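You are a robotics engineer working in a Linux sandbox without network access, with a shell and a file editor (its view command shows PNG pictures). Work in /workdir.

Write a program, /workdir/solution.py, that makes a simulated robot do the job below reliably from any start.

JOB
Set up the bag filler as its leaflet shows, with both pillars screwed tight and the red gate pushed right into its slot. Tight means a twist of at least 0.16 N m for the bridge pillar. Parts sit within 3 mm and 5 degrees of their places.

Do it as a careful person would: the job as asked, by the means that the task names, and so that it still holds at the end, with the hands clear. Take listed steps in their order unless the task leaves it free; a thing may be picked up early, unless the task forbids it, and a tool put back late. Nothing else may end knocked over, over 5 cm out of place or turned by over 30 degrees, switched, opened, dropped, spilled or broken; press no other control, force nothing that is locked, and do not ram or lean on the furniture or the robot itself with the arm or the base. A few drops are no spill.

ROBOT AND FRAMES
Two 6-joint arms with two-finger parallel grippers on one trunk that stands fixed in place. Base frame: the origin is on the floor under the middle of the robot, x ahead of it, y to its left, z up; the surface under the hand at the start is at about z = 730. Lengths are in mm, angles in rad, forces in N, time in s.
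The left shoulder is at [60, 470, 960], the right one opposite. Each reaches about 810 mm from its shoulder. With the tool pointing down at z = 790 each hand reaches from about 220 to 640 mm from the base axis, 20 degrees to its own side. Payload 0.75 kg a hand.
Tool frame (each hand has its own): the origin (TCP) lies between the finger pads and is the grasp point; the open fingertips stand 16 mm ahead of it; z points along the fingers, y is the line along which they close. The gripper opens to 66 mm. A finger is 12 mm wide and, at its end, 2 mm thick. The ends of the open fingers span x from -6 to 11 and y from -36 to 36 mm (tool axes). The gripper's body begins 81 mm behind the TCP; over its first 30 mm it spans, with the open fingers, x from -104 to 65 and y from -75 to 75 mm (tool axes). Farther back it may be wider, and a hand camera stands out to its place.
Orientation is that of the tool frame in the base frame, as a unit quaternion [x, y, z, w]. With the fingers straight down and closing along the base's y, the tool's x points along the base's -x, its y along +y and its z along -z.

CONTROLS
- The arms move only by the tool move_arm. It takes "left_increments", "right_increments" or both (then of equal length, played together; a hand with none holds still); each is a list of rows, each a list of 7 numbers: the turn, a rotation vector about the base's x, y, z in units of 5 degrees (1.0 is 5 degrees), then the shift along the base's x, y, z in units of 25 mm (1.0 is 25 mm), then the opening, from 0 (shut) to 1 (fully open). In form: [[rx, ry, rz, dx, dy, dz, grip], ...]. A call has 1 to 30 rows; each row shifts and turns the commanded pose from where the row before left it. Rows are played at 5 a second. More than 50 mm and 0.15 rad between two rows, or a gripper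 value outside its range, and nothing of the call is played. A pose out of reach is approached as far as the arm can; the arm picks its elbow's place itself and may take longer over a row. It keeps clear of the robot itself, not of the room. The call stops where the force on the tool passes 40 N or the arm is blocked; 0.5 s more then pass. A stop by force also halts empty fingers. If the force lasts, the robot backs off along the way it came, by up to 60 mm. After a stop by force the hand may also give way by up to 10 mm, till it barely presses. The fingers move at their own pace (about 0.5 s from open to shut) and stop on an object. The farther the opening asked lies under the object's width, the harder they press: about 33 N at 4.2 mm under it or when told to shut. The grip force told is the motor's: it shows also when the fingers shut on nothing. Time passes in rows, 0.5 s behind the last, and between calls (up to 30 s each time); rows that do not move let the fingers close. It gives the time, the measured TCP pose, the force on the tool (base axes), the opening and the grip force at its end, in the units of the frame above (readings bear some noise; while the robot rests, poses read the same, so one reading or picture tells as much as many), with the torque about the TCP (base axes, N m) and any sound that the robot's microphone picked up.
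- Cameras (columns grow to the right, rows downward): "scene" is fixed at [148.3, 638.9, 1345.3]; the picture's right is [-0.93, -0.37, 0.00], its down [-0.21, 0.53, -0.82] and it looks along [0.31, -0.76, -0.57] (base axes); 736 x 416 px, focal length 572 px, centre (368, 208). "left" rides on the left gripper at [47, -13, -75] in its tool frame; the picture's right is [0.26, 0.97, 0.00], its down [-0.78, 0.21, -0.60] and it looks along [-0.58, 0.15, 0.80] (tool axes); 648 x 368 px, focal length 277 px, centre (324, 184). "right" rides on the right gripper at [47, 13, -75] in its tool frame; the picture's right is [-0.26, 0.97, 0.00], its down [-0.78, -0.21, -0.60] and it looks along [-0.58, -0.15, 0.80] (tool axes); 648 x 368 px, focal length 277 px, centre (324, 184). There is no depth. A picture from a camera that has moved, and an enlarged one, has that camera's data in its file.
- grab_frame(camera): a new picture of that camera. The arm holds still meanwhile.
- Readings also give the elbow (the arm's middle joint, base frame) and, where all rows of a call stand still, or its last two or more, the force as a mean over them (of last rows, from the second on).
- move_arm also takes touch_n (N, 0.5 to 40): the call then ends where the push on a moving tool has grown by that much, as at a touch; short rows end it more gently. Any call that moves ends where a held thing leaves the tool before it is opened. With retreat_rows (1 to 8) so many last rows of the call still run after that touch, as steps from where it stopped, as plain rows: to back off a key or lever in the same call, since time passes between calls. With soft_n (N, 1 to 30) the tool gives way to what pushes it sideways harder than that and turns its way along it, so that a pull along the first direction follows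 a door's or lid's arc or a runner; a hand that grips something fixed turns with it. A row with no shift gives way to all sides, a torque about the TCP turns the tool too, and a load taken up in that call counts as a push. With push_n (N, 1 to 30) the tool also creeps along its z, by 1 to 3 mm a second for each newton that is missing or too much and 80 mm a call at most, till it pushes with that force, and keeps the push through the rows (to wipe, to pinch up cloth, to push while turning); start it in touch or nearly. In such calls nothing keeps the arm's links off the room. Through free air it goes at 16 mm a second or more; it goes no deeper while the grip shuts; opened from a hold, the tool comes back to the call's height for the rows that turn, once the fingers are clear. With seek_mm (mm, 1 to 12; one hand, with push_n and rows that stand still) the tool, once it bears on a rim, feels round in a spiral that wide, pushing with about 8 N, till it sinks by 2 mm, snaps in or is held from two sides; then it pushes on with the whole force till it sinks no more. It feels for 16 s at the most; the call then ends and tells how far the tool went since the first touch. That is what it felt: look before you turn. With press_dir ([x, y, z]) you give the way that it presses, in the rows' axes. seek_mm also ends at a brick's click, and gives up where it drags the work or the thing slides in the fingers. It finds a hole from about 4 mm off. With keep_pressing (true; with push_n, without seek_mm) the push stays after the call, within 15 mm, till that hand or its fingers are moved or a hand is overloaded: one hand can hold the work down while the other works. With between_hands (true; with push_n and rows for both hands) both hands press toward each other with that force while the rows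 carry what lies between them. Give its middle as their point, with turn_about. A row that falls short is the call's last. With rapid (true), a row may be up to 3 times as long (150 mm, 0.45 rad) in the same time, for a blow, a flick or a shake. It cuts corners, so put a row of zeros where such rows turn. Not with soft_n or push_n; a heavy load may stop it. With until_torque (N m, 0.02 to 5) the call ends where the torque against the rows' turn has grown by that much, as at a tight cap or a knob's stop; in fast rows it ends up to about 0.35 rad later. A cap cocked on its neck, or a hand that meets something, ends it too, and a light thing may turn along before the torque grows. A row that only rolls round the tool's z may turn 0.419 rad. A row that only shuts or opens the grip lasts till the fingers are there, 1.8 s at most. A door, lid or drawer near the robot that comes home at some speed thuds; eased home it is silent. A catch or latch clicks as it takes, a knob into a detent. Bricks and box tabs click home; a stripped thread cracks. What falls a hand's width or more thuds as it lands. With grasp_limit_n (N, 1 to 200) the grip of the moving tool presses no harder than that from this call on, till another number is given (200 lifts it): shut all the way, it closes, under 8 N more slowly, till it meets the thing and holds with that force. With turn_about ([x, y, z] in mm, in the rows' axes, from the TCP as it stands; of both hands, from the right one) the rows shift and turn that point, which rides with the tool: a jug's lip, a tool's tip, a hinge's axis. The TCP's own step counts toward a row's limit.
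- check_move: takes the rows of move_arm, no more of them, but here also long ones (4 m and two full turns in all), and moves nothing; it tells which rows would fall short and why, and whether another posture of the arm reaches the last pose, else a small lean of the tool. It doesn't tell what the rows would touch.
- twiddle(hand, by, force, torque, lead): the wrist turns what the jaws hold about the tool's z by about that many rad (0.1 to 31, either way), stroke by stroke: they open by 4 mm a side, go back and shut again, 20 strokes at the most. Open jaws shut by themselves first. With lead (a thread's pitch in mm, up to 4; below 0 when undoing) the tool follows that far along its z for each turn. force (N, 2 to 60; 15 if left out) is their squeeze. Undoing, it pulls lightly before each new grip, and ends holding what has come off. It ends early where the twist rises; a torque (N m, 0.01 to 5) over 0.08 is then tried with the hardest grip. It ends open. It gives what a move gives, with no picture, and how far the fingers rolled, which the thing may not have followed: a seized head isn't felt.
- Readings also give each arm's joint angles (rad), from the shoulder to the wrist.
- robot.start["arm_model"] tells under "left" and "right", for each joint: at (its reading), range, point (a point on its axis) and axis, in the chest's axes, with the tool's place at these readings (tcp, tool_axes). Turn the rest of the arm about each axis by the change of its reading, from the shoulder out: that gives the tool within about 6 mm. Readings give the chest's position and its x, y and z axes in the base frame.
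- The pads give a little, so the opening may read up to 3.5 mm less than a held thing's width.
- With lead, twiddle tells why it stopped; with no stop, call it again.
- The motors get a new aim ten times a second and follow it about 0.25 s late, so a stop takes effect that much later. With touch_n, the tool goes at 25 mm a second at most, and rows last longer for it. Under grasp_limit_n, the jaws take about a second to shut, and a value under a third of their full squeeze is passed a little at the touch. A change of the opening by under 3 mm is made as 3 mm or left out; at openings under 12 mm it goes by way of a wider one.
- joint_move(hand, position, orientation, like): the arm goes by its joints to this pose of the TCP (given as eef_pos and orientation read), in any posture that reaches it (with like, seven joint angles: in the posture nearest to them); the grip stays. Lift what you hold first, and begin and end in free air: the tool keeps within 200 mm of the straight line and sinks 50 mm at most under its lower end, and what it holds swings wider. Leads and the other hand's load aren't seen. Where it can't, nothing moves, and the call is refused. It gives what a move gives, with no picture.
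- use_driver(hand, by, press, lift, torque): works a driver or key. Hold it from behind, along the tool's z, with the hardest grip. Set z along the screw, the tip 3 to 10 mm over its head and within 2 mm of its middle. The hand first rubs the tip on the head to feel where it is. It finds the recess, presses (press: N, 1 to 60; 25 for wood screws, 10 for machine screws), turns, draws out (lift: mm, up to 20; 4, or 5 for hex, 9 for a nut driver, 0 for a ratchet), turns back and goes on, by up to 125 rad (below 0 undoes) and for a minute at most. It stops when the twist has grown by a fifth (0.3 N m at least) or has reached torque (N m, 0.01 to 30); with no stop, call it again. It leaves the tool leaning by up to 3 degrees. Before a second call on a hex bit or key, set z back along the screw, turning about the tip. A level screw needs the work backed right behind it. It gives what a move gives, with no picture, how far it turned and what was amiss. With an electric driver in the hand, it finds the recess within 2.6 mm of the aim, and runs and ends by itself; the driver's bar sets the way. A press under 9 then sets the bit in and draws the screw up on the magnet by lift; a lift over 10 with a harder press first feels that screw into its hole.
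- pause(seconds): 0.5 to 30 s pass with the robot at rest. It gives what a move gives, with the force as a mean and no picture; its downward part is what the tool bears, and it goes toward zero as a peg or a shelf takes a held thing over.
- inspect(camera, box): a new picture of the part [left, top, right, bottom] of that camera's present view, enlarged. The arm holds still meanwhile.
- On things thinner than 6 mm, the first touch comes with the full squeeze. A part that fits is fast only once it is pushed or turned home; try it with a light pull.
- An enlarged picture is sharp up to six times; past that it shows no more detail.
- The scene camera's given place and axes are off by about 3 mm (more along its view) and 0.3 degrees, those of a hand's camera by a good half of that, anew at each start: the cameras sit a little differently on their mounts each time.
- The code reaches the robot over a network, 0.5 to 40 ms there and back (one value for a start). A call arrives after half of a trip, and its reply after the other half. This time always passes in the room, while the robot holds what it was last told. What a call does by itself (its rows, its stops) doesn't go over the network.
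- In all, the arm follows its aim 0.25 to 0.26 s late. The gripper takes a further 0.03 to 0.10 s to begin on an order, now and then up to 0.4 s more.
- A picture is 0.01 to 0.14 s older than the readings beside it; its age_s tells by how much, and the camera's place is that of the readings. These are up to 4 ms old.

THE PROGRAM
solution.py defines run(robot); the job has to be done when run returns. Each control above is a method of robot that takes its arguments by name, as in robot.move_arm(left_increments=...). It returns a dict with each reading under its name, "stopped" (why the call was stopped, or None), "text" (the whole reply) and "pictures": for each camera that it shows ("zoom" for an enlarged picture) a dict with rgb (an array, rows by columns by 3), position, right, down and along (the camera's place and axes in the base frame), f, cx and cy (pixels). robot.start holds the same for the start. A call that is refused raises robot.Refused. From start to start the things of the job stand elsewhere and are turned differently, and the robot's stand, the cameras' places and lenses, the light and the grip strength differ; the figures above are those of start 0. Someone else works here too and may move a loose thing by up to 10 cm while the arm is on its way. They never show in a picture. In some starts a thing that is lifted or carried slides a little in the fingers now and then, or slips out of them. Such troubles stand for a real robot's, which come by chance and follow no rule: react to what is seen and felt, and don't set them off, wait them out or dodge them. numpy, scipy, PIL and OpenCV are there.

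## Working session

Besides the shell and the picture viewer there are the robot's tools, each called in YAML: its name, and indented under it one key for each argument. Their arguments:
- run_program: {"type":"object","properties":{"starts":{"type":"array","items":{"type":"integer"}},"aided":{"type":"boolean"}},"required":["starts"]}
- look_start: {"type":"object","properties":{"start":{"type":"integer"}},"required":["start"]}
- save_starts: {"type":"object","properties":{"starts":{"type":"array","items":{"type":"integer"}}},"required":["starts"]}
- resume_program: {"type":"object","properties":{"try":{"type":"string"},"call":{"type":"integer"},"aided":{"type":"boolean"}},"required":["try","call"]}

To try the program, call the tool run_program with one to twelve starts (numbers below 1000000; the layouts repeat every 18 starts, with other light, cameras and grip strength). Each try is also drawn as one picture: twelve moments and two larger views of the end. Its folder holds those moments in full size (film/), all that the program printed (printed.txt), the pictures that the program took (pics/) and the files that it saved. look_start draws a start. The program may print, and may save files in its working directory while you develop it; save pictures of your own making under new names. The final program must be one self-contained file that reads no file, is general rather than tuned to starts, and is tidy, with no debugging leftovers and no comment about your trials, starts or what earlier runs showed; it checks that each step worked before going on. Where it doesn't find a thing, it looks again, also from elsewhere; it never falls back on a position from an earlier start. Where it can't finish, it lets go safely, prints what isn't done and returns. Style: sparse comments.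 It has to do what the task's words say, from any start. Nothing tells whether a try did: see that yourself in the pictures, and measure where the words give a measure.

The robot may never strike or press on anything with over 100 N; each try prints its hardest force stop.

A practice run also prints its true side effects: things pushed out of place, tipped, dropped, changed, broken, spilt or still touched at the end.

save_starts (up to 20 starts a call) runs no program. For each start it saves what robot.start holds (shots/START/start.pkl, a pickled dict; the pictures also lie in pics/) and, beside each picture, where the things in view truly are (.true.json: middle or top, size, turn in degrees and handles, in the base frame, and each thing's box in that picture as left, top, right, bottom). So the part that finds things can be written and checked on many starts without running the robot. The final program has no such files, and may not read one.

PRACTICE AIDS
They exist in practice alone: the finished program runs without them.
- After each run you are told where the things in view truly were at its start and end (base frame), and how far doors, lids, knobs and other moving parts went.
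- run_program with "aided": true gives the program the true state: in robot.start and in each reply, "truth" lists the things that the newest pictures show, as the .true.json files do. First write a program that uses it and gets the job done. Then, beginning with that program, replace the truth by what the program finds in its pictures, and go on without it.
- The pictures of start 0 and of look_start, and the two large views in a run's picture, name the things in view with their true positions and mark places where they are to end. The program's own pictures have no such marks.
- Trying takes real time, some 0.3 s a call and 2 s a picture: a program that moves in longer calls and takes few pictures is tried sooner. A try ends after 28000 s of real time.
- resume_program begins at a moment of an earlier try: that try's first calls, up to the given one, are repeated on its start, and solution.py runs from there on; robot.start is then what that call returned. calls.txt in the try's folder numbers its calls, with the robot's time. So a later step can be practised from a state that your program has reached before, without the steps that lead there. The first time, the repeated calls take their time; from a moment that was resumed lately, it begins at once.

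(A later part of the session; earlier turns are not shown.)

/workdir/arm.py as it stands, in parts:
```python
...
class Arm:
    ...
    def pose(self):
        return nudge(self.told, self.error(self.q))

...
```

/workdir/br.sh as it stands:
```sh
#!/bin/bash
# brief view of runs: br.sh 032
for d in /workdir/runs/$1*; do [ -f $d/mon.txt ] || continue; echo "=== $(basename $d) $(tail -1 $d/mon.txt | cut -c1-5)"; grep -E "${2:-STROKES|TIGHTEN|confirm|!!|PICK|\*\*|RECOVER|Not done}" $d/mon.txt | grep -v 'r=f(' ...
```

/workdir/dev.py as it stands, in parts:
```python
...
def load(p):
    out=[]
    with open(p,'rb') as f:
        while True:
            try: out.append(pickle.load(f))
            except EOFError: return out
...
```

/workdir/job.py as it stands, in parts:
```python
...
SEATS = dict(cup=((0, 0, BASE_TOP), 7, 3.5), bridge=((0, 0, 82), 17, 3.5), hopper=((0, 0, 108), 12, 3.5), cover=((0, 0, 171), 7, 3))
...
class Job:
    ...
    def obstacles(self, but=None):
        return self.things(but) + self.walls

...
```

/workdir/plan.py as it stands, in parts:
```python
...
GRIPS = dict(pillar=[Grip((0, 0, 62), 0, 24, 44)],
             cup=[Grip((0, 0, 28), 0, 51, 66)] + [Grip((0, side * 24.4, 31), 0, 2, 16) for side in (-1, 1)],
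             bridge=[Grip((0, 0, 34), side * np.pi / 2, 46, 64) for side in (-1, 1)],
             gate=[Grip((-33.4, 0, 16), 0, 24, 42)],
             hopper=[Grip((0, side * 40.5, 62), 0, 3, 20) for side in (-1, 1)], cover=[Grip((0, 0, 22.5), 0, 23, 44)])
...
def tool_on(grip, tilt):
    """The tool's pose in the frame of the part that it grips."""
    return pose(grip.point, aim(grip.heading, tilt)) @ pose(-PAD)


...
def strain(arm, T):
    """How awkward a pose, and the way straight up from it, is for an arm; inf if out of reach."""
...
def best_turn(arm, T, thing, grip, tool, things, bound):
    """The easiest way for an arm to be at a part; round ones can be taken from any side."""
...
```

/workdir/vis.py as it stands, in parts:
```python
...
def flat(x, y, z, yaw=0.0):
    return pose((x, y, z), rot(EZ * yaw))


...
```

```bash
cd /workdir && awk '$1>=520 && $1<=900' runs/057_start26/mon.txt | sed 's/  */ /g' | cut -c1-230 | grep -v settle | head -90
```

```text
 521 lower 9 to -6 reached -1.13 off [ 2.31 0.25 0.07 0.36 -0.68 -0.34] F [-7.2 -8.3 10.5]
 522 look 77 r [501.3 -21.4 794. ] surp [-0.04 -0.18 0.01 0.03 0. -0. ] base [0.06 0.11 0.01] cup 0.73/94 cup 0.71/92 cup 0.74/94 cup 0.28/54 cup 0.30/58 cam 0.84/316 base 0.69/129 base 0.69/129 base 0.69/129 hold [ 1.53 0.46 -0.5
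 522 RELEASE
 524 grip 16 16.40 0.10 shift [ 0.21 0.43 -0.35 0.13 0.1 0.27]
 526 look 78 r [501.2 -21.5 829.3] surp [-0.21 0.46 0.02 -0.01 -0.11 0.04] base [-0.14 -0.03 -0.02] cam 0.93/300 base 0.83/67
 526 confirm cup [ 0.41 0.57 -0.05 0.01 -0.05 0. ] cup 0.99/192 cup 0.99/192 cup 0.99/193
 527 TRUTH cup [512, -50] y-37 t0 z755 | base [511, -50] y0 t0 z739
 527 STATE 527
 527 PICK bridge 1 right t24 w46 az89>89 to [505. -45. 821.] cost 2.5
 530 look 79 r [367.9 -92.3 882.1] surp [-0.52 -0.29 -0.56 -0.09 -0.05 -0.08] base [ 0.04 0.15 -0. ] cam 0.81/262 base 0.73/172
 530 watch bridge [369.22 -44.13 741.16] moved [ 0.18 0.27 -0.14 0.2 0.48 0.17] bridge 0.88/161
 530 others bridge 0.88/160
 531 grip 64 63.80 0.10 shift [-0.84 0.35 0.63 0.12 0.25 0.08]
 533 look 80 r [368.3 -49.2 827.7] surp [-0.24 -0.38 -0.09 -0.08 0.01 -0. ] base [0.03 0.05 0.02] cam 0.76/183 base 0.70/139 base 0.71/141
 533 watch bridge [369.22 -44. 740.93] moved [ 0. 0.13 -0.23 -0.01 0.03 0.05] bridge 0.94/231
 536 look 81 r [369.3 -44. 783.5] surp [ 0.04 -0.14 -0.14 -0.04 -0.04 -0.05] base [11.03 7.27 -0.13] cam 0.74/102 base 0.53/42 base 0.45/32 base 0.72/48
 536 watch bridge [369.03 -43.71 741.13] moved [-0.19 0.29 0.2 -0.03 -0.09 0.05] bridge 0.89/295
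 538 grip 0 45.70 21.80 shift [ 0.11 -0.3 -0.04 -0.12 0.02 -0.06]
 540 look 82 r [368. -45.9 814.2] surp [ 0.66 0.23 0.81 -0.21 -0.2 0.1 ] base [0. 0. 0.] bridge 0.88/250 bridge 0.88/250 bridge 0.88/250 bridge 0.88/251 bridge 0.22/61 cam 0.57/103 base 0.52/87 base 0.64/122 base 0.60/114 hold [-0
 540 PUT
 544 look 83 r [514.8 -38.8 900.8] surp [-0.19 0.04 0.1 0.02 0.08 0.02] base [0. 0. 0.] bridge 0.82/233 bridge 0.82/233 bridge 0.82/233 bridge 0.21/59 bridge 0.20/56 cam 0.74/29 base 0.19/3 hold [-0.05 -0.05 0.23 0.04 -0.4 -0.02]
 547 lower 2 to 25 reached 22.76 off [ 0.02 -0.42 0. -0.26 0.54 -0.36] F [6.2 4.4 0.8]
 548 look 84 r [516. -38.7 885. ] surp [ 0.1 0.07 0.08 0. -0.04 -0.01] base [0. 0. 0.] bridge 0.84/238 bridge 0.83/236 bridge 0.83/237 bridge 0.83/236 bridge 0.14/37 cam 0.66/29 base 0.25/6 hold [-0.01 -0.03 0.18 0.06 -0.38 -0.02]
 553 lower 5 to -6 reached 16.42 off [ 1.51 1.83 -0.01 0.47 -0.26 -0.3 ] F [11.9 7.6 8.9]
 554 look 85 r [517.4 -36.5 878.6] surp [ 0.01 -0.07 0.07 0.01 0.03 0.01] base [0. 0. 0.] bridge 0.80/228 bridge 0.80/228 bridge 0.80/228 bridge 0.80/228 bridge 0.01/3 cam 0.61/27 base 0.17/4 hold [-0.02 -0. 0.08 0.04 0.09 0.01]
 558 lower 2 to 25 reached 27.54 off [ 0.64 0.93 -0. 0.16 -0.27 -0.04] F [16.4 12.8 -1.6]
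 559 look 86 r [516.5 -37.3 889.6] surp [-0.02 0.03 -0.01 -0. -0. -0.01] base [0. 0. 0.] bridge 0.80/228 bridge 0.80/228 bridge 0.80/227 bridge 0.80/227 bridge 0.20/58 cam 0.65/26 base 0.23/5 hold [-0.03 -0.03 0.12 0.02 0.12 0.01]
 562 lower 3 to -6 reached 25.15 off [ 0.23 -0.34 0.01 -0.28 -0.15 -0.09] F [-1.4 -2.5 -4.6]
 563 look 87 r [516.2 -38.8 887.2] surp [ 0.03 -0.09 -0.03 -0.01 0.01 0. ] base [0. 0. 0.] bridge 0.82/234 bridge 0.82/234 bridge 0.82/233 bridge 0.82/232 bridge 0.21/59 cam 0.64/29 base 0.17/4 hold [-0.04 -0.03 0.12 0.01 0.11 0.0
 568 lower 3 to 25 reached 24.90 off [-0.33 0.48 0. -0.12 -0.19 0.23] F [0. 1.4 0.1]
 569 look 88 r [516.2 -37.9 887. ] surp [-0.01 -0.02 0. -0. 0.01 0. ] base [0. 0. 0.] bridge 0.82/232 bridge 0.82/232 bridge 0.81/231 bridge 0.82/231 bridge 0.23/64 cam 0.62/26 base 0.21/5 hold [-0.03 -0.04 0.12 -0.01 0.11 0.03]
 575 lower 6 to -6 reached 16.53 off [ 1.61 1.42 -0.03 0.9 -0.06 -0.19] F [10.4 6.4 11. ]
 576 look 89 r [518.2 -37. 878.6] surp [ 0.01 -0.05 -0.02 -0. 0. -0. ] base [0. 0. 0.] bridge 0.80/225 bridge 0.80/224 bridge 0.80/225 bridge 0.80/224 bridge 0.11/30 cam 0.61/28 base 0.22/6 hold [-0.1 -0.01 0.09 -0.07 1. 0.03]
 582 lower 3 to 25 reached 31.08 off [-1.41 0.02 0. -0.17 0.08 0.22] F [-0.5 -0.7 -3.9]
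 583 look 90 r [513.8 -38.5 893.1] surp [ 0.01 -0.01 0.02 0. 0. 0. ] base [0. 0. 0.] bridge 0.81/228 bridge 0.81/227 bridge 0.81/228 bridge 0.81/228 bridge 0.19/55 cam 0.71/29 base 0.17/3 hold [-0.12 -0.03 0.12 -0.11 1.01 0.03]
 590 lower 7 to -6 reached 18.20 off [-0.7 0.65 -0.01 0.35 -0.51 0.2 ] F [ 1.7 0.2 -1.8]
 591 look 91 r [514.5 -37.9 880.2] surp [ 0.03 0.01 0. -0. -0.02 -0.01] base [0. 0. 0.] bridge 0.81/228 bridge 0.81/228 bridge 0.81/229 bridge 0.82/230 bridge 0.12/29 cam 0.63/27 base 0.20/5 hold [-0.11 -0.04 0.12 -0.14 1. 0.04]
 599 lower 5 to 25 reached 23.68 off [-0.16 0.56 -0. 0.01 0.03 -0.01] F [2.5 2. 2.4]
 600 look 92 r [515.7 -37.3 885.7] surp [ 0.03 -0.02 0.01 -0. -0. -0. ] base [0. 0. 0.] bridge 0.81/229 bridge 0.81/229 bridge 0.81/229 bridge 0.81/228 bridge 0.20/57 cam 0.69/27 base 0.14/3 hold [-0.14 -0.05 0.16 -0.17 0.99 0.05]
 605 lower 5 to -6 reached 16.37 off [ 0.54 0.58 -0. 0.18 0.09 -0.12] F [1. 2. 4.4]
 606 look 93 r [516.4 -37.3 878.4] surp [ 0.01 -0.03 0.01 0. 0.01 -0. ] base [0. 0. 0.] bridge 0.81/227 bridge 0.81/227 bridge 0.81/227 bridge 0.81/227 bridge 0.08/20 cam 0.63/29 base 0.28/7 hold [-0.13 -0.04 0.12 -0.19 1.11 0.07]
 611 lower 2 to 25 reached 30.30 off [ 1.59 0.48 0. -0.1 -0.19 -0.27] F [16.2 10.6 -2.6]
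 612 look 94 r [517.4 -38.8 892.3] surp [-0.02 0.04 0. -0. -0. 0. ] base [0. 0. 0.] bridge 0.82/230 bridge 0.82/230 bridge 0.82/231 bridge 0.82/231 bridge 0.21/60 cam 0.73/32 base 0.18/4 hold [-0.16 -0.06 0.16 -0.21 1.18 0.08]
 620 lower 8 to -6 reached 16.61 off [-0.32 0.94 -0. 0.15 -0.04 0.02] F [-6.8 -5.6 0.5]
 621 look 95 r [515.6 -38.4 878.6] surp [ 0.06 -0.04 -0.01 -0. 0.01 0. ] base [0. 0. 0.] bridge 0.83/233 bridge 0.83/234 bridge 0.83/233 bridge 0.83/233 bridge 0.11/29 cam 0.58/26 base 0.15/4 hold [-0.15 -0.06 0.15 -0.23 1.18 0.09
 622 !! put Trouble the bridge does not go in
 622 RECOVER False
 623 TRUTH cup [512, -49] y-37 t0 z755 | bridge [517, -41] y0 t0 z838 | hopper [541, -240] y0 t0 z747 | cover [346, -231] y-61 t0 z739 | pillar [511, -118] y-53 t0 z755 | pillar [511, 18] y-21 t0 z755 | base [511, -50] y0 t0 z739 
 626 look 96 r [516.9 -38. 912.9] surp [-0. -0. 0. 0. 0. 0.] base [0. 0. 0.] bridge 0.82/230 bridge 0.82/230 bridge 0.82/230 bridge 0.82/230 bridge 0.21/60 cam 1.00/29 base 0.00/0 hold [-0.19 -0.06 0.2 -0.25 1.43 0.11]
 626 SURVEY
 626 PUT
 629 look 97 r [516.6 -38.3 904.1] surp [-0.01 0.02 0.01 0. 0. 0.01] base [0. 0. 0.] bridge 0.81/229 bridge 0.81/229 bridge 0.81/229 bridge 0.81/229 bridge 0.20/57 cam 0.70/28 base 0.13/2 hold [-0.18 -0.06 0.18 -0.25 1.41 0.11]
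 634 lower 2 to 25 reached 23.68 off [ 0.28 -0.4 0. -0.16 0.13 -0.17] F [ 0.9 0.8 -4.7]
 635 look 98 r [516.1 -39.1 885.7] surp [ 0.01 -0.02 0. -0. 0.01 0. ] base [0. 0. 0.] bridge 0.82/230 bridge 0.82/230 bridge 0.83/232 bridge 0.83/232 bridge 0.21/59 cam 0.64/28 base 0.21/5 hold [-0.17 -0.06 0.16 -0.25 1.42 0.12]
 638 lower 3 to -6 reached 21.38 off [ 0.31 0.07 -0. 0.08 -0.15 0.03] F [11. 8.3 -1.3]
 639 look 99 r [516.1 -38.6 883.4] surp [-0.01 0.01 0.01 0. 0. 0. ] base [0. 0. 0.] bridge 0.81/228 bridge 0.81/228 bridge 0.81/228 bridge 0.81/228 bridge 0.20/56 cam 0.62/26 base 0.22/5 hold [-0.15 -0.04 0.13 -0.25 1.43 0.13]
 645 lower 3 to 25 reached 22.51 off [ 0.02 -0.35 0. -0.02 0.11 -0.01] F [ 1.5 1.2 -5.7]
 646 look 100 r [515.9 -39. 884.5] surp [ 0.01 -0.01 -0.01 -0. 0. -0. ] base [0. 0. 0.] bridge 0.81/227 bridge 0.81/227 bridge 0.81/228 bridge 0.81/227 bridge 0.20/57 cam 0.63/27 base 0.23/5 hold [-0.17 -0.05 0.16 -0.25 1.42 0.13]
 648 lower 2 to -6 reached 22.97 off [ 0.04 0.07 -0. 0.09 0.02 0.05] F [ 8.4 5.2 -2.5]
 649 look 101 r [515.9 -38.6 885. ] surp [ 0.01 -0.01 0. -0. -0. -0. ] base [0. 0. 0.] bridge 0.82/230 bridge 0.82/230 bridge 0.82/230 bridge 0.82/231 bridge 0.22/62 cam 0.64/27 base 0.09/2 hold [-0.16 -0.06 0.16 -0.26 1.42 0.13]
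 653 lower 2 to 25 reached 24.40 off [-0.49 -0.76 0. -0.17 -0.07 0.1 ] F [ 5.7 5. -3.9]
 654 look 102 r [516. -39.4 886.4] surp [ 0.02 -0.02 -0.01 -0. 0. -0. ] base [0. 0. 0.] bridge 0.81/227 bridge 0.80/226 bridge 0.81/227 bridge 0.80/227 bridge 0.21/60 cam 0.65/28 base 0.26/6 hold [-0.16 -0.05 0.15 -0.26 1.42 0.13]
 656 lower 2 to -6 reached 24.75 off [-0.42 0.65 -0.01 0.31 -0.28 0.31] F [-0.5 -0.3 1. ]
 657 look 103 r [516.1 -38. 886.8] surp [ 0.03 -0.03 0.02 0. 0. 0. ] base [0. 0. 0.] bridge 0.81/228 bridge 0.81/228 bridge 0.81/228 bridge 0.81/227 bridge 0.21/60 cam 0.67/28 base 0.24/5 hold [-0.17 -0.07 0.16 -0.27 1.43 0.11]
 662 lower 2 to 25 reached 30.47 off [-0.8 0.82 -0.01 0.33 -0.3 0.4 ] F [ 4.1 1.4 -3.7]
 663 look 104 r [514.3 -37.8 892.5] surp [-0.01 0.01 0.01 -0. -0. -0. ] base [0. 0. 0.] bridge 0.78/219 bridge 0.78/218 bridge 0.78/218 bridge 0.78/218 bridge 0.18/53 cam 0.75/33 base 0.18/3 hold [-0.18 -0.06 0.18 -0.27 1.41 0.12]
 671 lower 8 to -6 reached 18.32 off [-0.03 0.33 -0.01 0.27 -0.6 -0.1 ] F [-0.7 -0.6 2.1]
 672 look 105 r [515.1 -38.4 880.3] surp [ 0.03 -0.01 -0.02 -0. 0. -0. ] base [0. 0. 0.] bridge 0.82/230 bridge 0.82/230 bridge 0.82/230 bridge 0.82/231 bridge 0.23/64 cam 0.61/27 base 0.25/6 hold [-0.16 -0.05 0.16 -0.26 1.42 0.13
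 678 lower 3 to 25 reached 28.07 off [ 0.33 0.21 0. -0.03 -0.07 0.07] F [ 7.5 5.5 -2.4]
 679 look 106 r [516.2 -37.8 890.1] surp [ 0. -0.03 0. -0. 0.01 0. ] base [0. 0. 0.] bridge 0.80/226 bridge 0.80/226 bridge 0.80/224 bridge 0.80/226 bridge 0.20/57 cam 0.69/31 base 0.20/4 hold [-0.17 -0.06 0.17 -0.27 1.42 0.12]
 684 lower 5 to -6 reached 22.76 off [ 0.91 0.81 -0.01 0.33 -0.38 0.06] F [7.9 6.2 0.1]
 685 look 107 r [516.7 -37.2 884.8] surp [-0.03 -0.02 0.02 -0. -0. -0. ] base [0. 0. 0.] bridge 0.81/228 bridge 0.81/227 bridge 0.81/227 bridge 0.81/228 bridge 0.22/61 cam 0.70/30 base 0.19/4 hold [-0.16 -0.06 0.15 -0.27 1.42 0.13
 691 lower 3 to 25 reached 30.29 off [ 1. 0.27 -0. 0.14 -0.17 -0.19] F [17.2 11.2 -2.4]
 692 look 108 r [516.8 -39.1 892.3] surp [-0.01 0.02 -0. -0.01 -0. 0. ] base [0. 0. 0.] bridge 0.82/231 bridge 0.82/231 bridge 0.82/231 bridge 0.83/232 bridge 0.20/56 cam 0.73/32 base 0.30/6 hold [-0.18 -0.06 0.18 -0.27 1.41 0.13]
 696 lower 4 to -6 reached 25.99 off [ 0.4 0. -0.01 0.15 -0.24 0.16] F [ 5.3 4.4 -1.4]
 697 look 109 r [516.2 -39.4 888. ] surp [-0.01 -0.03 0. -0. 0. -0. ] base [0. 0. 0.] bridge 0.81/227 bridge 0.81/228 bridge 0.81/227 bridge 0.81/227 bridge 0.21/60 cam 0.67/28 base 0.23/5 hold [-0.17 -0.07 0.17 -0.27 1.41 0.12]
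 698 !! put Trouble the bridge does not go in
 698 RECOVER False
 699 TRUTH cup [512, -49] y-37 t0 z755 | bridge [517, -43] y0 t0 z845 | hopper [541, -240] y0 t0 z747 | cover [346, -231] y-61 t0 z739 | pillar [511, -118] y-53 t0 z755 | pillar [511, 18] y-21 t0 z755 | base [511, -50] y0 t0 z739 
 702 look 110 r [514.6 -40.9 915.4] surp [ 0.01 -0. -0.01 0. -0. -0.02] base [0. 0. 0.] bridge 0.81/228 bridge 0.81/228 bridge 0.81/227 bridge 0.81/227 bridge 0.19/55 cam 1.00/27 base 0.09/1 hold [-0.19 -0.07 0.2 -0.28 1.41 0.13]
 702 SURVEY
 702 PUT
 705 look 111 r [516.5 -39.5 901.1] surp [-0. 0. 0. 0. -0. 0.01] base [0. 0. 0.] bridge 0.83/232 bridge 0.83/232 bridge 0.83/232 bridge 0.82/231 bridge 0.20/57 cam 0.70/26 base 0.25/4 hold [-0.19 -0.07 0.21 -0.27 1.4 0.13]
 710 lower 2 to 25 reached 21.88 off [ 0.05 0.08 -0. 0.09 -0.12 0.02] F [11.1 8. -0.4]
 711 look 112 r [515.9 -38.6 883.9] surp [-0. -0. -0.01 0. 0. -0. ] base [0. 0. 0.] bridge 0.82/231 bridge 0.82/230 bridge 0.82/231 bridge 0.83/232 bridge 0.20/56 cam 0.59/26 base 0.14/3 hold [-0.17 -0.06 0.17 -0.26 1.41 0.14]
 716 lower 5 to -6 reached 16.36 off [-0.41 1.76 -0.02 0.68 0.01 -0.25] F [ 8.8 4.4 11. ]
 717 look 113 r [515.4 -36.9 878.4] surp [ 0.04 -0.01 -0.01 0. 0. 0. ] base [0. 0. 0.] bridge 0.81/227 bridge 0.81/227 bridge 0.81/227 bridge 0.81/227 bridge 0.10/27 cam 0.60/26 base 0.22/5 hold [-0.2 -0.04 0.12 -0.28 2.1 0.15]
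 724 lower 4 to 25 reached 26.57 off [ 1.33 -0.3 -0.01 0.22 -0.25 -0.03] F [15.9 10.7 -2.1]
 725 look 114 r [517.2 -39. 888.5] surp [ 0.04 0.05 -0.02 0. 0.01 0.01] base [0. 0. 0.] bridge 0.82/230 bridge 0.82/230 bridge 0.82/230 bridge 0.82/230 bridge 0.21/59 cam 0.78/35 base 0.29/6 hold [-0.21 -0.05 0.12 -0.3 2.11 0.15]
 732 lower 7 to -6 reached 16.22 off [ 1.26 1.02 -0.05 1.32 -0.23 -0.25] F [7.9 3.6 8.3]
```

```bash
cd /workdir && cat bm.py; cat p2.py; cat > tmp/d1.py <<'E'
import sys; sys.path.insert(0,'/workdir')
import pickle
from job import *
job=pickle.load(open('runs/057_start22/state_628.pkl','rb'))
np.set_printoptions(precision=2,suppress=True,linewidth=160)
part=job.cover; end=job.base.T@pose(SEATS['cover'][0]); things=job.obstacles(part)
print(end[:3,3],part.T[:3,3])
for arm in job.arms:
    print(arm.side,arm.shoulder,arm.offset[:3],np.degrees(arm.offset[3:]))
    for tilt in range(0,61,6):
        grip=GRIPS['cover'][0]; tool=tool_on(grip,np.radians(tilt))
        print(tilt,best_turn(arm,end,part,grip,tool,things,99)[0],best_turn(arm,part.T,part,grip,tool,things,99)[0], min(strain(arm,end@flat(0,0,0,a)@tool) for a in np.radians(np.arange(0,360,12))))
E
python3 tmp/d1.py
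```

```text
import sys,re,glob,numpy as np
for pre in sys.argv[1:]:
  for f in sorted(glob.glob('runs/%s*/mon.txt'%pre)):
    out=[]; st=0
    for a in open(f):
        if 'STATE' in a: st+=1
        m=re.search(r'look (\d+) (\w).* base \[(.*?)\]',a)
        if m:
            d=np.array(m.group(3).split(),float)
            if np.hypot(*d[:2])>2: out.append('s%d #%s%s (%.1f %.1f %.1f)'%(st,m.group(1),m.group(2),*d))
    print(f[5:-8].ljust(12),' '.join(out)[:220])
import pickle,time,sys
from exp import *; from job import *
class Fake:
    def __init__(s,st): s.start=pickle.load(open(f'shots/{st}/start.pkl','rb'))
def show(c,ss):
    if not ss: return 'NONE'
    return '%.0f:'%c+'|'.join('%s%d'%(s.arm.side[0],round(np.degrees(np.arccos(np.clip(-s.tool[2,2],-1,1))))) for s in ss)
rng=np.random.default_rng(int(sys.argv[1]))
for st in map(int,sys.argv[3:]):
  for rep in range(int(sys.argv[2])):
    r=Fake(st); arms=[Arm(r,'left'),Arm(r,'right')]; W=world(truthof(st),SHAPES); T={w.name:w for w in W}; base=T['base']; board=T['board']
    if len(W)<9: print(st,'missing',len(W)); break
    for a in arms: a.offset=rng.normal(size=6)*np.r_[4,4,2,np.radians([2.5,2.5,2.5])]
    walls=[Thing('table',[Box(None,(-900,-900,-90),(900,900,-9))],board.T),Thing('leaflet',[Box(None,(0,-600,-50),(300,600,320))],board.T@pose((168,0,0),rot(EY*.42)))]
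    t0=time.time(); out=[]
    P=sorted([w for w in W if w.name=='pillar'],key=lambda t:t.T[1,3])
    for th,tg in [(P[0],(0,-68,21)),(P[1],(0,68,21)),(T['cup'],(0,0,16)),(T['bridge'],(0,0,82)),(T['gate'],(-18.4,0,103)),(T['hopper'],(0,0,108)),(T['cover'],(0,0,171))]:
        others=[w for w in W if w is not th]+walls; end=base.T@pose(tg); hd=pose(GRIPS['gate'][0].point)
        c,ss=plan_move(arms,th,end@hd@pose(R=rot(EY*DIP*1.3))@inv(hd) if th.name=='gate' else end,board,others); msg=show(c,ss)
        if th.name=='pillar':
            try:
                a,tool,h,sw=plan_strokes(arms,raised(end,-5),others); msg+=' s%s%d/%d'%(a.side[0],round(np.degrees(np.arccos(np.clip(-tool[2,2],-1,1)))),round(np.degrees(sw)))
            except Trouble: msg+=' sNONE'
        out.append(th.name[:3]+' '+msg); th.T=end
    print(st,board.T[:2,3].astype(int),'  '.join(out),'%ds'%(time.time()-t0),flush=True)
[508.7    0.27 910.  ] [ 377.87 -179.08  739.11]
left [ 60.  469.9 960. ] [ 2.29  4.39 -0.42] [ 1.42  0.47 -2.92]
0 99 99 inf
6 99 99 inf
12 99 99 inf
18 99 99 inf
24 99 99 inf
30 99 99 1.3032748652436639
36 99 99 0.19338601149160248
42 99 99 0.000730101450031011
48 99 99 0.1746637596450113
54 99 99 0.7878141615303451
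60 99 99 1.1545649310511816
right [  60.  -470.1  960. ] [-2.47  6.   -0.79] [-0.5  -2.61  2.07]
0 99 0.002274323164647373 inf
6 99 0.0021236338228941857 inf
12 99 0.002287595782600442 inf
18 99 0.06683676666618148 inf
24 99 0.5143659880926178 inf
30 99 0.8353850169564677 1.8194123633145682
36 99 0.9578715575813498 0.40755625666274975
42 99 1.0322386853689467 0.0023316607079642213
48 99 1.0765879336999185 0.004119857272287121
54 99 1.111946411037939 0.5809810335947271
60 99 2.130043777206902 0.9914892465119114
```

```bash
cd /workdir && ./br.sh 057 'PICK|STROKES' 120 | grep -E '===|cover|hopper|gate' ; cat vis.py | sed -n 1,250p
```

```text
=== 057_start21  529 
 376 PICK gate 1 left t24 w24 az0>0 to [438. 2. 836.] cost 4.2
 453 PICK hopper 1 right t24 w3 az35>71 to [460. 2. 847.] cost 1.1
 490 PICK cover 1 right t24 w23 az0>47 to [461. 1. 910.] cost 4.5
=== 057_start22  659 
 507 PICK gate 1 left t30 w24 az0>0 to [487. 1. 836.] cost 6.6
 587 PICK hopper 1 right t30 w3 az35>71 to [509. 1. 847.] cost 2.3
=== 057_start23  752 
 559 PICK gate 2 left t0 w24 az0>0 to [379. 41. 739.] cost 1.0
 596 PICK gate 1 right t18 w24 az0>0 to [493. -46. 836.] cost 3.9
 673 PICK hopper 1 right t24 w3 az24>60 to [516. -46. 847.] cost 1.1
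 709 PICK cover 1 right t24 w23 az-23>48 to [516. -46. 910.] cost 4.3
=== 057_start24  698 
 511 PICK gate 2 left t0 w24 az0>0 to [371. 5. 739.] cost 1.0
 547 PICK gate 1 right t12 w24 az0>0 to [ 486. -102. 836.] cost 2.1
 622 PICK hopper 1 right t18 w3 az23>59 to [ 508. -103. 847.] cost 0.6
 659 PICK cover 1 right t18 w23 az71>35 to [ 508. -103. 910.] cost 2.9
=== 057_start25  548 
 398 PICK gate 1 right t30 w24 az0>0 to [ 438. -151. 838.] cost 3.7
 471 PICK hopper 1 right t0 w3 az24>48 to [ 461. -150. 847.] cost 0.0
 509 PICK cover 1 right t0 w23 az11>36 to [ 461. -150. 910.] cost 0.9
=== 057_start26 1134 
 925 PICK gate 2 left t0 w24 az0>0 to [368. 44. 739.] cost 0.8
 968 PICK gate 1 right t24 w24 az0>0 to [485. -44. 836.] cost 3.8
1042 PICK hopper 1 right t24 w3 az23>60 to [506. -44. 847.] cost 1.1
1082 PICK cover 1 right t24 w23 az-23>48 to [506. -45. 910.] cost 4.3
=== 057_start27  687 
 478 PICK gate 2 left t0 w24 az0>0 to [329. -10. 739.] cost 0.9
 520 PICK gate 1 right t0 w24 az0>0 to [444. -98. 836.] cost 0.8
 541 PICK gate 1 right t6 w24 az0>0 to [444. -97. 836.] cost 1.2
 613 PICK hopper 1 right t6 w3 az12>24 to [465. -97. 847.] cost 0.1
 650 PICK cover 1 right t6 w23 az35>48 to [465. -97. 910.] cost 1.6
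=== 057_start28  777 
 553 PICK gate 2 left t0 w24 az0>0 to [376. 36. 739.] cost 0.9
 592 PICK gate 1 right t24 w24 az0>0 to [491. -53. 836.] cost 3.7
 671 PICK hopper 1 right t24 w3 az23>23 to [513. -53. 847.] cost 1.2
 740 PICK cover 1 right t24 w23 az0>47 to [513. -52. 910.] cost 4.4
=== 057_start29  746 
 539 PICK gate 2 left t0 w24 az0>0 to [323. 3. 739.] cost 1.0
 576 PICK gate 1 right t0 w24 az0>0 to [ 437. -103. 836.] cost 1.1
 651 PICK hopper 1 right t6 w3 az23>12 to [ 458. -103. 847.] cost 0.1
 705 PICK cover 1 right t12 w23 az59>47 to [ 458. -104. 910.] cost 1.5
=== 057_start30  573 
 424 PICK gate 1 left t24 w24 az0>-2 to [429. -4. 836.] cost 4.2
 499 PICK hopper 1 right t24 w3 az35>34 to [451. -5. 847.] cost 1.2
 534 PICK cover 1 right t24 w23 az96>46 to [452. -5. 910.] cost 4.7
=== 057_start31  629 
 419 PICK gate 2 left t0 w24 az0>0 to [325. -2. 739.] cost 0.9
 455 PICK gate 1 right t0 w24 az0>0 to [440. -89. 836.] cost 1.0
 475 PICK gate 1 right t18 w24 az1>0 to [440. -89. 836.] cost 2.6
 553 PICK hopper 1 right t6 w3 az23>72 to [462. -89. 847.] cost 0.1
 591 PICK cover 1 right t12 w23 az0>48 to [462. -89. 910.] cost 1.7
=== 057_start33  735 
 537 PICK gate 2 left t0 w24 az0>0 to [365. 30. 739.] cost 0.9
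 578 PICK gate 1 right t12 w24 az0>0 to [479. -98. 836.] cost 1.9
 657 PICK hopper 1 right t12 w3 az24>71 to [502. -97. 847.] cost 0.5
 695 PICK cover 1 right t18 w23 az-23>35 to [502. -97. 910.] cost 2.9
import cv2
import numpy as np
from scipy.spatial.transform import Rotation

EX, EY, EZ = np.eye(3)


def unit(v):
    return v / (np.linalg.norm(v, axis=-1, keepdims=True) + 1e-12)


def rot(v):
    return cv2.Rodrigues(np.asarray(v, float))[0]


def rotvec(R):
    return Rotation.from_matrix(R).as_rotvec()


def pose(p=(0, 0, 0), R=None):
    T = np.eye(4)
    T[:3, 3] = p
    if R is not None:
        T[:3, :3] = R
    return T


def flat(x, y, z, yaw=0.0):
    return pose((x, y, z), rot(EZ * yaw))


def inv(T):
    return np.linalg.inv(T)


def apply(T, P):
    return np.asarray(P) @ T[:3, :3].T + T[:3, 3]


def nudge(T, d):
    """T shifted by d[:3] and turned by d[3:] about its own origin, in the outer axes."""
    return pose(T[:3, 3] + d[:3], rot(d[3:]) @ T[:3, :3])


def gap(A, B):
    """The nudge that takes B to A."""
    return np.r_[A[:3, 3] - B[:3, 3], rotvec(A[:3, :3] @ B[:3, :3].T)]


def yaw_of(T):
    return np.arctan2(T[1, 0], T[0, 0])


BLUE, RED, YELLOW, WOOD, GREY, METAL, WHITE = range(7)
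# Each colour is told from its surroundings by one mix of red, green and blue.
MIX = np.array([[-1, 0, 1], [1, -1, 0], [.5, .5, -1], [1, 0, -1], [-1, 0, 1], [.6, .6, .6], [.6, .6, .6]], float)


class Box:
    def __init__(self, colour, lo, hi, round_by=0.0, lower_edges=True):
        self.colour, self.round, self.lower_edges = colour, round_by, lower_edges
        self.lo, self.hi = np.array(lo, float), np.array(hi, float)

    def edges(self, eye, step):
        lo, hi = self.lo + self.round, self.hi - self.round
        out = []
        for a in range(3):
            b, c = (a + 1) % 3, (a + 2) % 3
            n = int(np.clip((hi[a] - lo[a]) / step, 2, 60))
            along = lo[a] + (hi[a] - lo[a]) * (np.arange(n) + .7) / (n + .4)
            for sb in (-1, 1):
                for sc in (-1, 1):
                    if not self.lower_edges and ((b == 2 and sb < 0) or (c == 2 and sc < 0)):
                        continue
                    P = np.zeros((n, 3))
                    P[:, a], P[:, b], P[:, c] = along, (hi if sb > 0 else lo)[b], (hi if sc > 0 else lo)[c]
                    facing = int(sb * (eye[b] - P[0, b]) > self.round) + int(sc * (eye[c] - P[0, c]) > self.round)
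                    if facing == 0 or (facing == 2 and self.round > .6):
                        continue
                    T = np.tile(np.eye(3)[a], (n, 1))
                    corner = sb * np.eye(3)[b] + sc * np.eye(3)[c]
                    N = unit(np.cross(T[0], P[0] - eye))
                    N = N * np.sign(N @ corner + 1e-9)
                    P += self.round * (N if facing == 1 else corner * .7)
                    out.append((P, T, np.tile(N, (n, 1)), np.full(n, facing == 1)))
        return out

    def hides(self, P, eye, shrink):
        d = eye - P
        d = np.where(np.abs(d) < 1e-9, 1e-9, d)
        shrink = shrink + (self.round * .45 if shrink > 0 else 0)
        t1, t2 = (self.lo + shrink - P) / d, (self.hi - shrink - P) / d
        return np.maximum(np.minimum(t1, t2).max(1), 0) < np.minimum(np.maximum(t1, t2).min(1), 1)

    def distance(self, P):
        d = np.maximum(self.lo - P, P - self.hi)
        return np.linalg.norm(np.maximum(d, 0), axis=1) + np.minimum(d.max(1), 0)


class Lathe:
    """A turned solid: (radius, height) pairs from the bottom up, and further circles on its top."""

    def __init__(self, colour, profile, at=(0, 0), circles=(), smooth=(), solid=True):
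        self.colour, self.profile, self.circles = colour, np.array(profile, float).reshape(-1, 2), circles
        self.at, self.smooth, self.solid = np.array([at[0], at[1], 0.0]), smooth, solid

    def edges(self, eye, step):
        eye = eye - self.at
        out = []

        def ring(r, z):
            n = int(np.clip(2 * np.pi * r / step, 12, 90))
            a = np.arange(n) * 2 * np.pi / n
            U = np.c_[np.cos(a), np.sin(a), 0 * a]
            return U, U * r + EZ * z, np.cross(EZ, U)

        for r, z in self.circles:
            U, P, T = ring(r, z)
            out.append((P + self.at, T, U, np.zeros(len(P), bool)))
        if not len(self.profile):
            return out
        d = np.diff(self.profile, axis=0)
        normals = np.vstack([[0, -1], unit(np.c_[d[:, 1], -d[:, 0]]), [0, 1]])
        for i, (r, z) in enumerate(self.profile):
            U, P, T = ring(r, z)
            n0, n1 = (U * n[0] + EZ * n[1] for n in normals[i:i + 2])
            facing = sum((((eye - P) * n).sum(1) > 0).astype(int) for n in (n0, n1))
            keep = facing == 1 if i in self.smooth else facing > 0
            out.append((P[keep] + self.at, T[keep], (n0 + n1)[keep], facing[keep] == 1))
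        for (r0, z0), (r1, z1), (nr, nz) in zip(self.profile, self.profile[1:], normals[1:]):
            c = (r0 * nr - (eye[2] - z0) * nz) / (nr * np.hypot(*eye[:2]) + 1e-9) if nr > .2 else 2
            n = int(np.hypot(r1 - r0, z1 - z0) / step + .5)
            if abs(c) < .98 and n:
                for a in np.arctan2(eye[1], eye[0]) + np.array([-1, 1]) * np.arccos(c):
                    u = np.array([np.cos(a), np.sin(a), 0])
                    A, B = u * r0 + EZ * z0, u * r1 + EZ * z1
                    P = A + np.outer((np.arange(n) + .5) / n, B - A)
                    out.append((P + self.at, np.tile(unit(B - A), (n, 1)), np.tile(u * nr + EZ * nz, (n, 1)), np.ones(n, bool)))
        return out

    def hides(self, P, eye, shrink):
        hit = np.zeros(len(P), bool)
        if not self.solid:
            return hit
        P, d = P - self.at, eye - P
        dz = np.where(np.abs(d[:, 2]) < 1e-9, 1e-9, d[:, 2])
        for (r0, z0), (r1, z1) in zip(self.profile, self.profile[1:]):
            if z1 - z0 < 1:
                continue
            k = (r1 - r0) / (z1 - z0)
            ta, tb = (z0 + shrink - P[:, 2]) / dz, (z1 - shrink - P[:, 2]) / dz
            lo, hi = np.maximum(np.minimum(ta, tb), 0), np.minimum(np.maximum(ta, tb), 1)
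            r, dr = r0 - shrink + k * (P[:, 2] - z0), k * dz
            a = (d[:, :2] ** 2).sum(1) - dr ** 2
            b = (P[:, :2] * d[:, :2]).sum(1) - r * dr
            c = (P[:, :2] ** 2).sum(1) - r ** 2
            for t in (lo, hi, np.clip(-b / np.where(np.abs(a) < 1e-9, 1e-9, a), lo, hi)):
                hit |= (lo < hi) & (a * t * t + 2 * b * t + c < 0)
        return hit

    def distance(self, P):
        if not len(self.profile):
            return np.full(len(P), 1e3)
        r, z = np.hypot(*(P - self.at)[:, :2].T), P[:, 2]
        best = np.full(len(P), 1e3)
        for (r0, z0), (r1, z1) in zip(self.profile, self.profile[1:]):
            if z1 > z0:
                side = (r - np.interp(z, (z0, z1), (r0, r1))) * (z1 - z0) / np.hypot(r1 - r0, z1 - z0)
                d = np.c_[side, np.maximum(z0 - z, z - z1)]
                best = np.minimum(best, np.linalg.norm(np.maximum(d, 0), axis=1) + np.minimum(d.max(1), 0))
        return best


class Thing:
    def __init__(self, name, shape, T=None):
        self.name, self.shape, self.T, self.last = name, shape, T, None
        self.round = isinstance(shape[0], Lathe)

    def distance(self, P):
        P = apply(inv(self.T), P)
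        return np.min([solid.distance(P) for solid in self.shape], axis=0)


class Picture:
    def __init__(self, data):
        self.rgb = np.asarray(data["rgb"]).astype(np.float32)
        self.f, self.centre = float(data["f"]), np.array([data["cx"], data["cy"]], float) - .5
        axes = np.array([data["right"], data["down"], data["along"]], float).T
        self.told = pose(data["position"], Rotation.from_matrix(axes).as_matrix())
        self.size = np.array(self.rgb.shape[1::-1])
        self.soft = cv2.GaussianBlur(self.rgb, (0, 0), .7)
        self.blocked = np.zeros(self.rgb.shape[:2], np.uint8)

    def project(self, C):
        return C[..., :2] / np.maximum(C[..., 2:], 1e-3) * self.f + self.centre

    def sample(self, image, uv):
        uv = uv.astype(np.float32)
        return cv2.remap(image, uv[..., 0], uv[..., 1], cv2.INTER_LINEAR, borderMode=cv2.BORDER_REPLICATE)


def outline(pic, cam, thing, others, spacing=5.0):
    """Points on those edges of a thing that the picture should show."""
    rel = inv(cam) @ thing.T
    eye = inv(rel)[:3, 3]
    parts = []
    for k, solid in enumerate(thing.shape):
        if solid.colour is None:
            continue
        middle = (solid.lo + solid.hi) / 2 if isinstance(solid, Box) else solid.at + EZ * 20
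        step = max(spacing * np.linalg.norm(eye - middle) / pic.f, .6)
        parts += [(*e, np.full(len(e[0]), solid.colour), np.full(len(e[0]), k)) for e in solid.edges(eye, step)]
    P, T, N, rim, colour, index = (np.concatenate(x) for x in zip(*parts))
    C = apply(rel, P)
    uv = pic.project(C)
    keep = (C[:, 2] > 15) & (uv > 3).all(1) & (uv < pic.size - 4).all(1)
    keep[keep] = pic.blocked[uv[keep, 1].astype(int), uv[keep, 0].astype(int)] == 0
    for other in [thing] + [o for o in others if o is not thing and o.T is not None]:
        to = inv(other.T) @ thing.T
        for solid in other.shape:
            if keep.any():
                keep[keep] = ~solid.hides(apply(to, P[keep]), apply(to, eye), .3)
    P, T, N, rim, colour, index, C, uv = (x[keep] for x in (P, T, N, rim, colour, index, C, uv))
    t = unit(pic.project(C + .1 * T @ rel[:3, :3].T) - uv)
    n = np.c_[t[:, 1], -t[:, 0]]
    n *= np.where(((pic.project(C + .1 * N @ rel[:3, :3].T) - uv) * n).sum(1) < 0, -1, 1)[:, None]
    return dict(P=P, uv=uv, n=n, rim=rim, colour=colour, index=index)


def edge_strength(pic, E, offsets):
    """How much of an edge lies at each offset along each point's normal."""
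    n = E["n"][:, None]
    t = n[..., ::-1] * [1, -1]
    at = E["uv"][:, None] + n * offsets[None, :, None]
    slope = sum(pic.sample(pic.soft, at + t * k - n * .75) - pic.sample(pic.soft, at + t * k + n * .75) for k in (-1.3, 0, 1.3)) / 3
    own = (slope * MIX[E["colour"]][:, None]).sum(2)
    any_edge = np.linalg.norm(slope, axis=2) * .6
    coloured = (E["colour"] < METAL)[:, None]
    return np.where(coloured & E["rim"][:, None], np.maximum(own, 0), any_edge)


def find_edges(pic, E, reach):
    """The offset of the likeliest edge from each point, and a weight for it."""
    if not len(E["uv"]):
        return np.zeros(0), np.zeros(0)
    step = .5 if reach < 7 else 1.0
    offsets = np.arange(-reach, reach + .01, step)
    S = edge_strength(pic, E, offsets)
    peak = np.zeros(S.shape, bool)
    peak[:, 1:-1] = (S[:, 1:-1] >= S[:, :-2]) & (S[:, 1:-1] > S[:, 2:])
```

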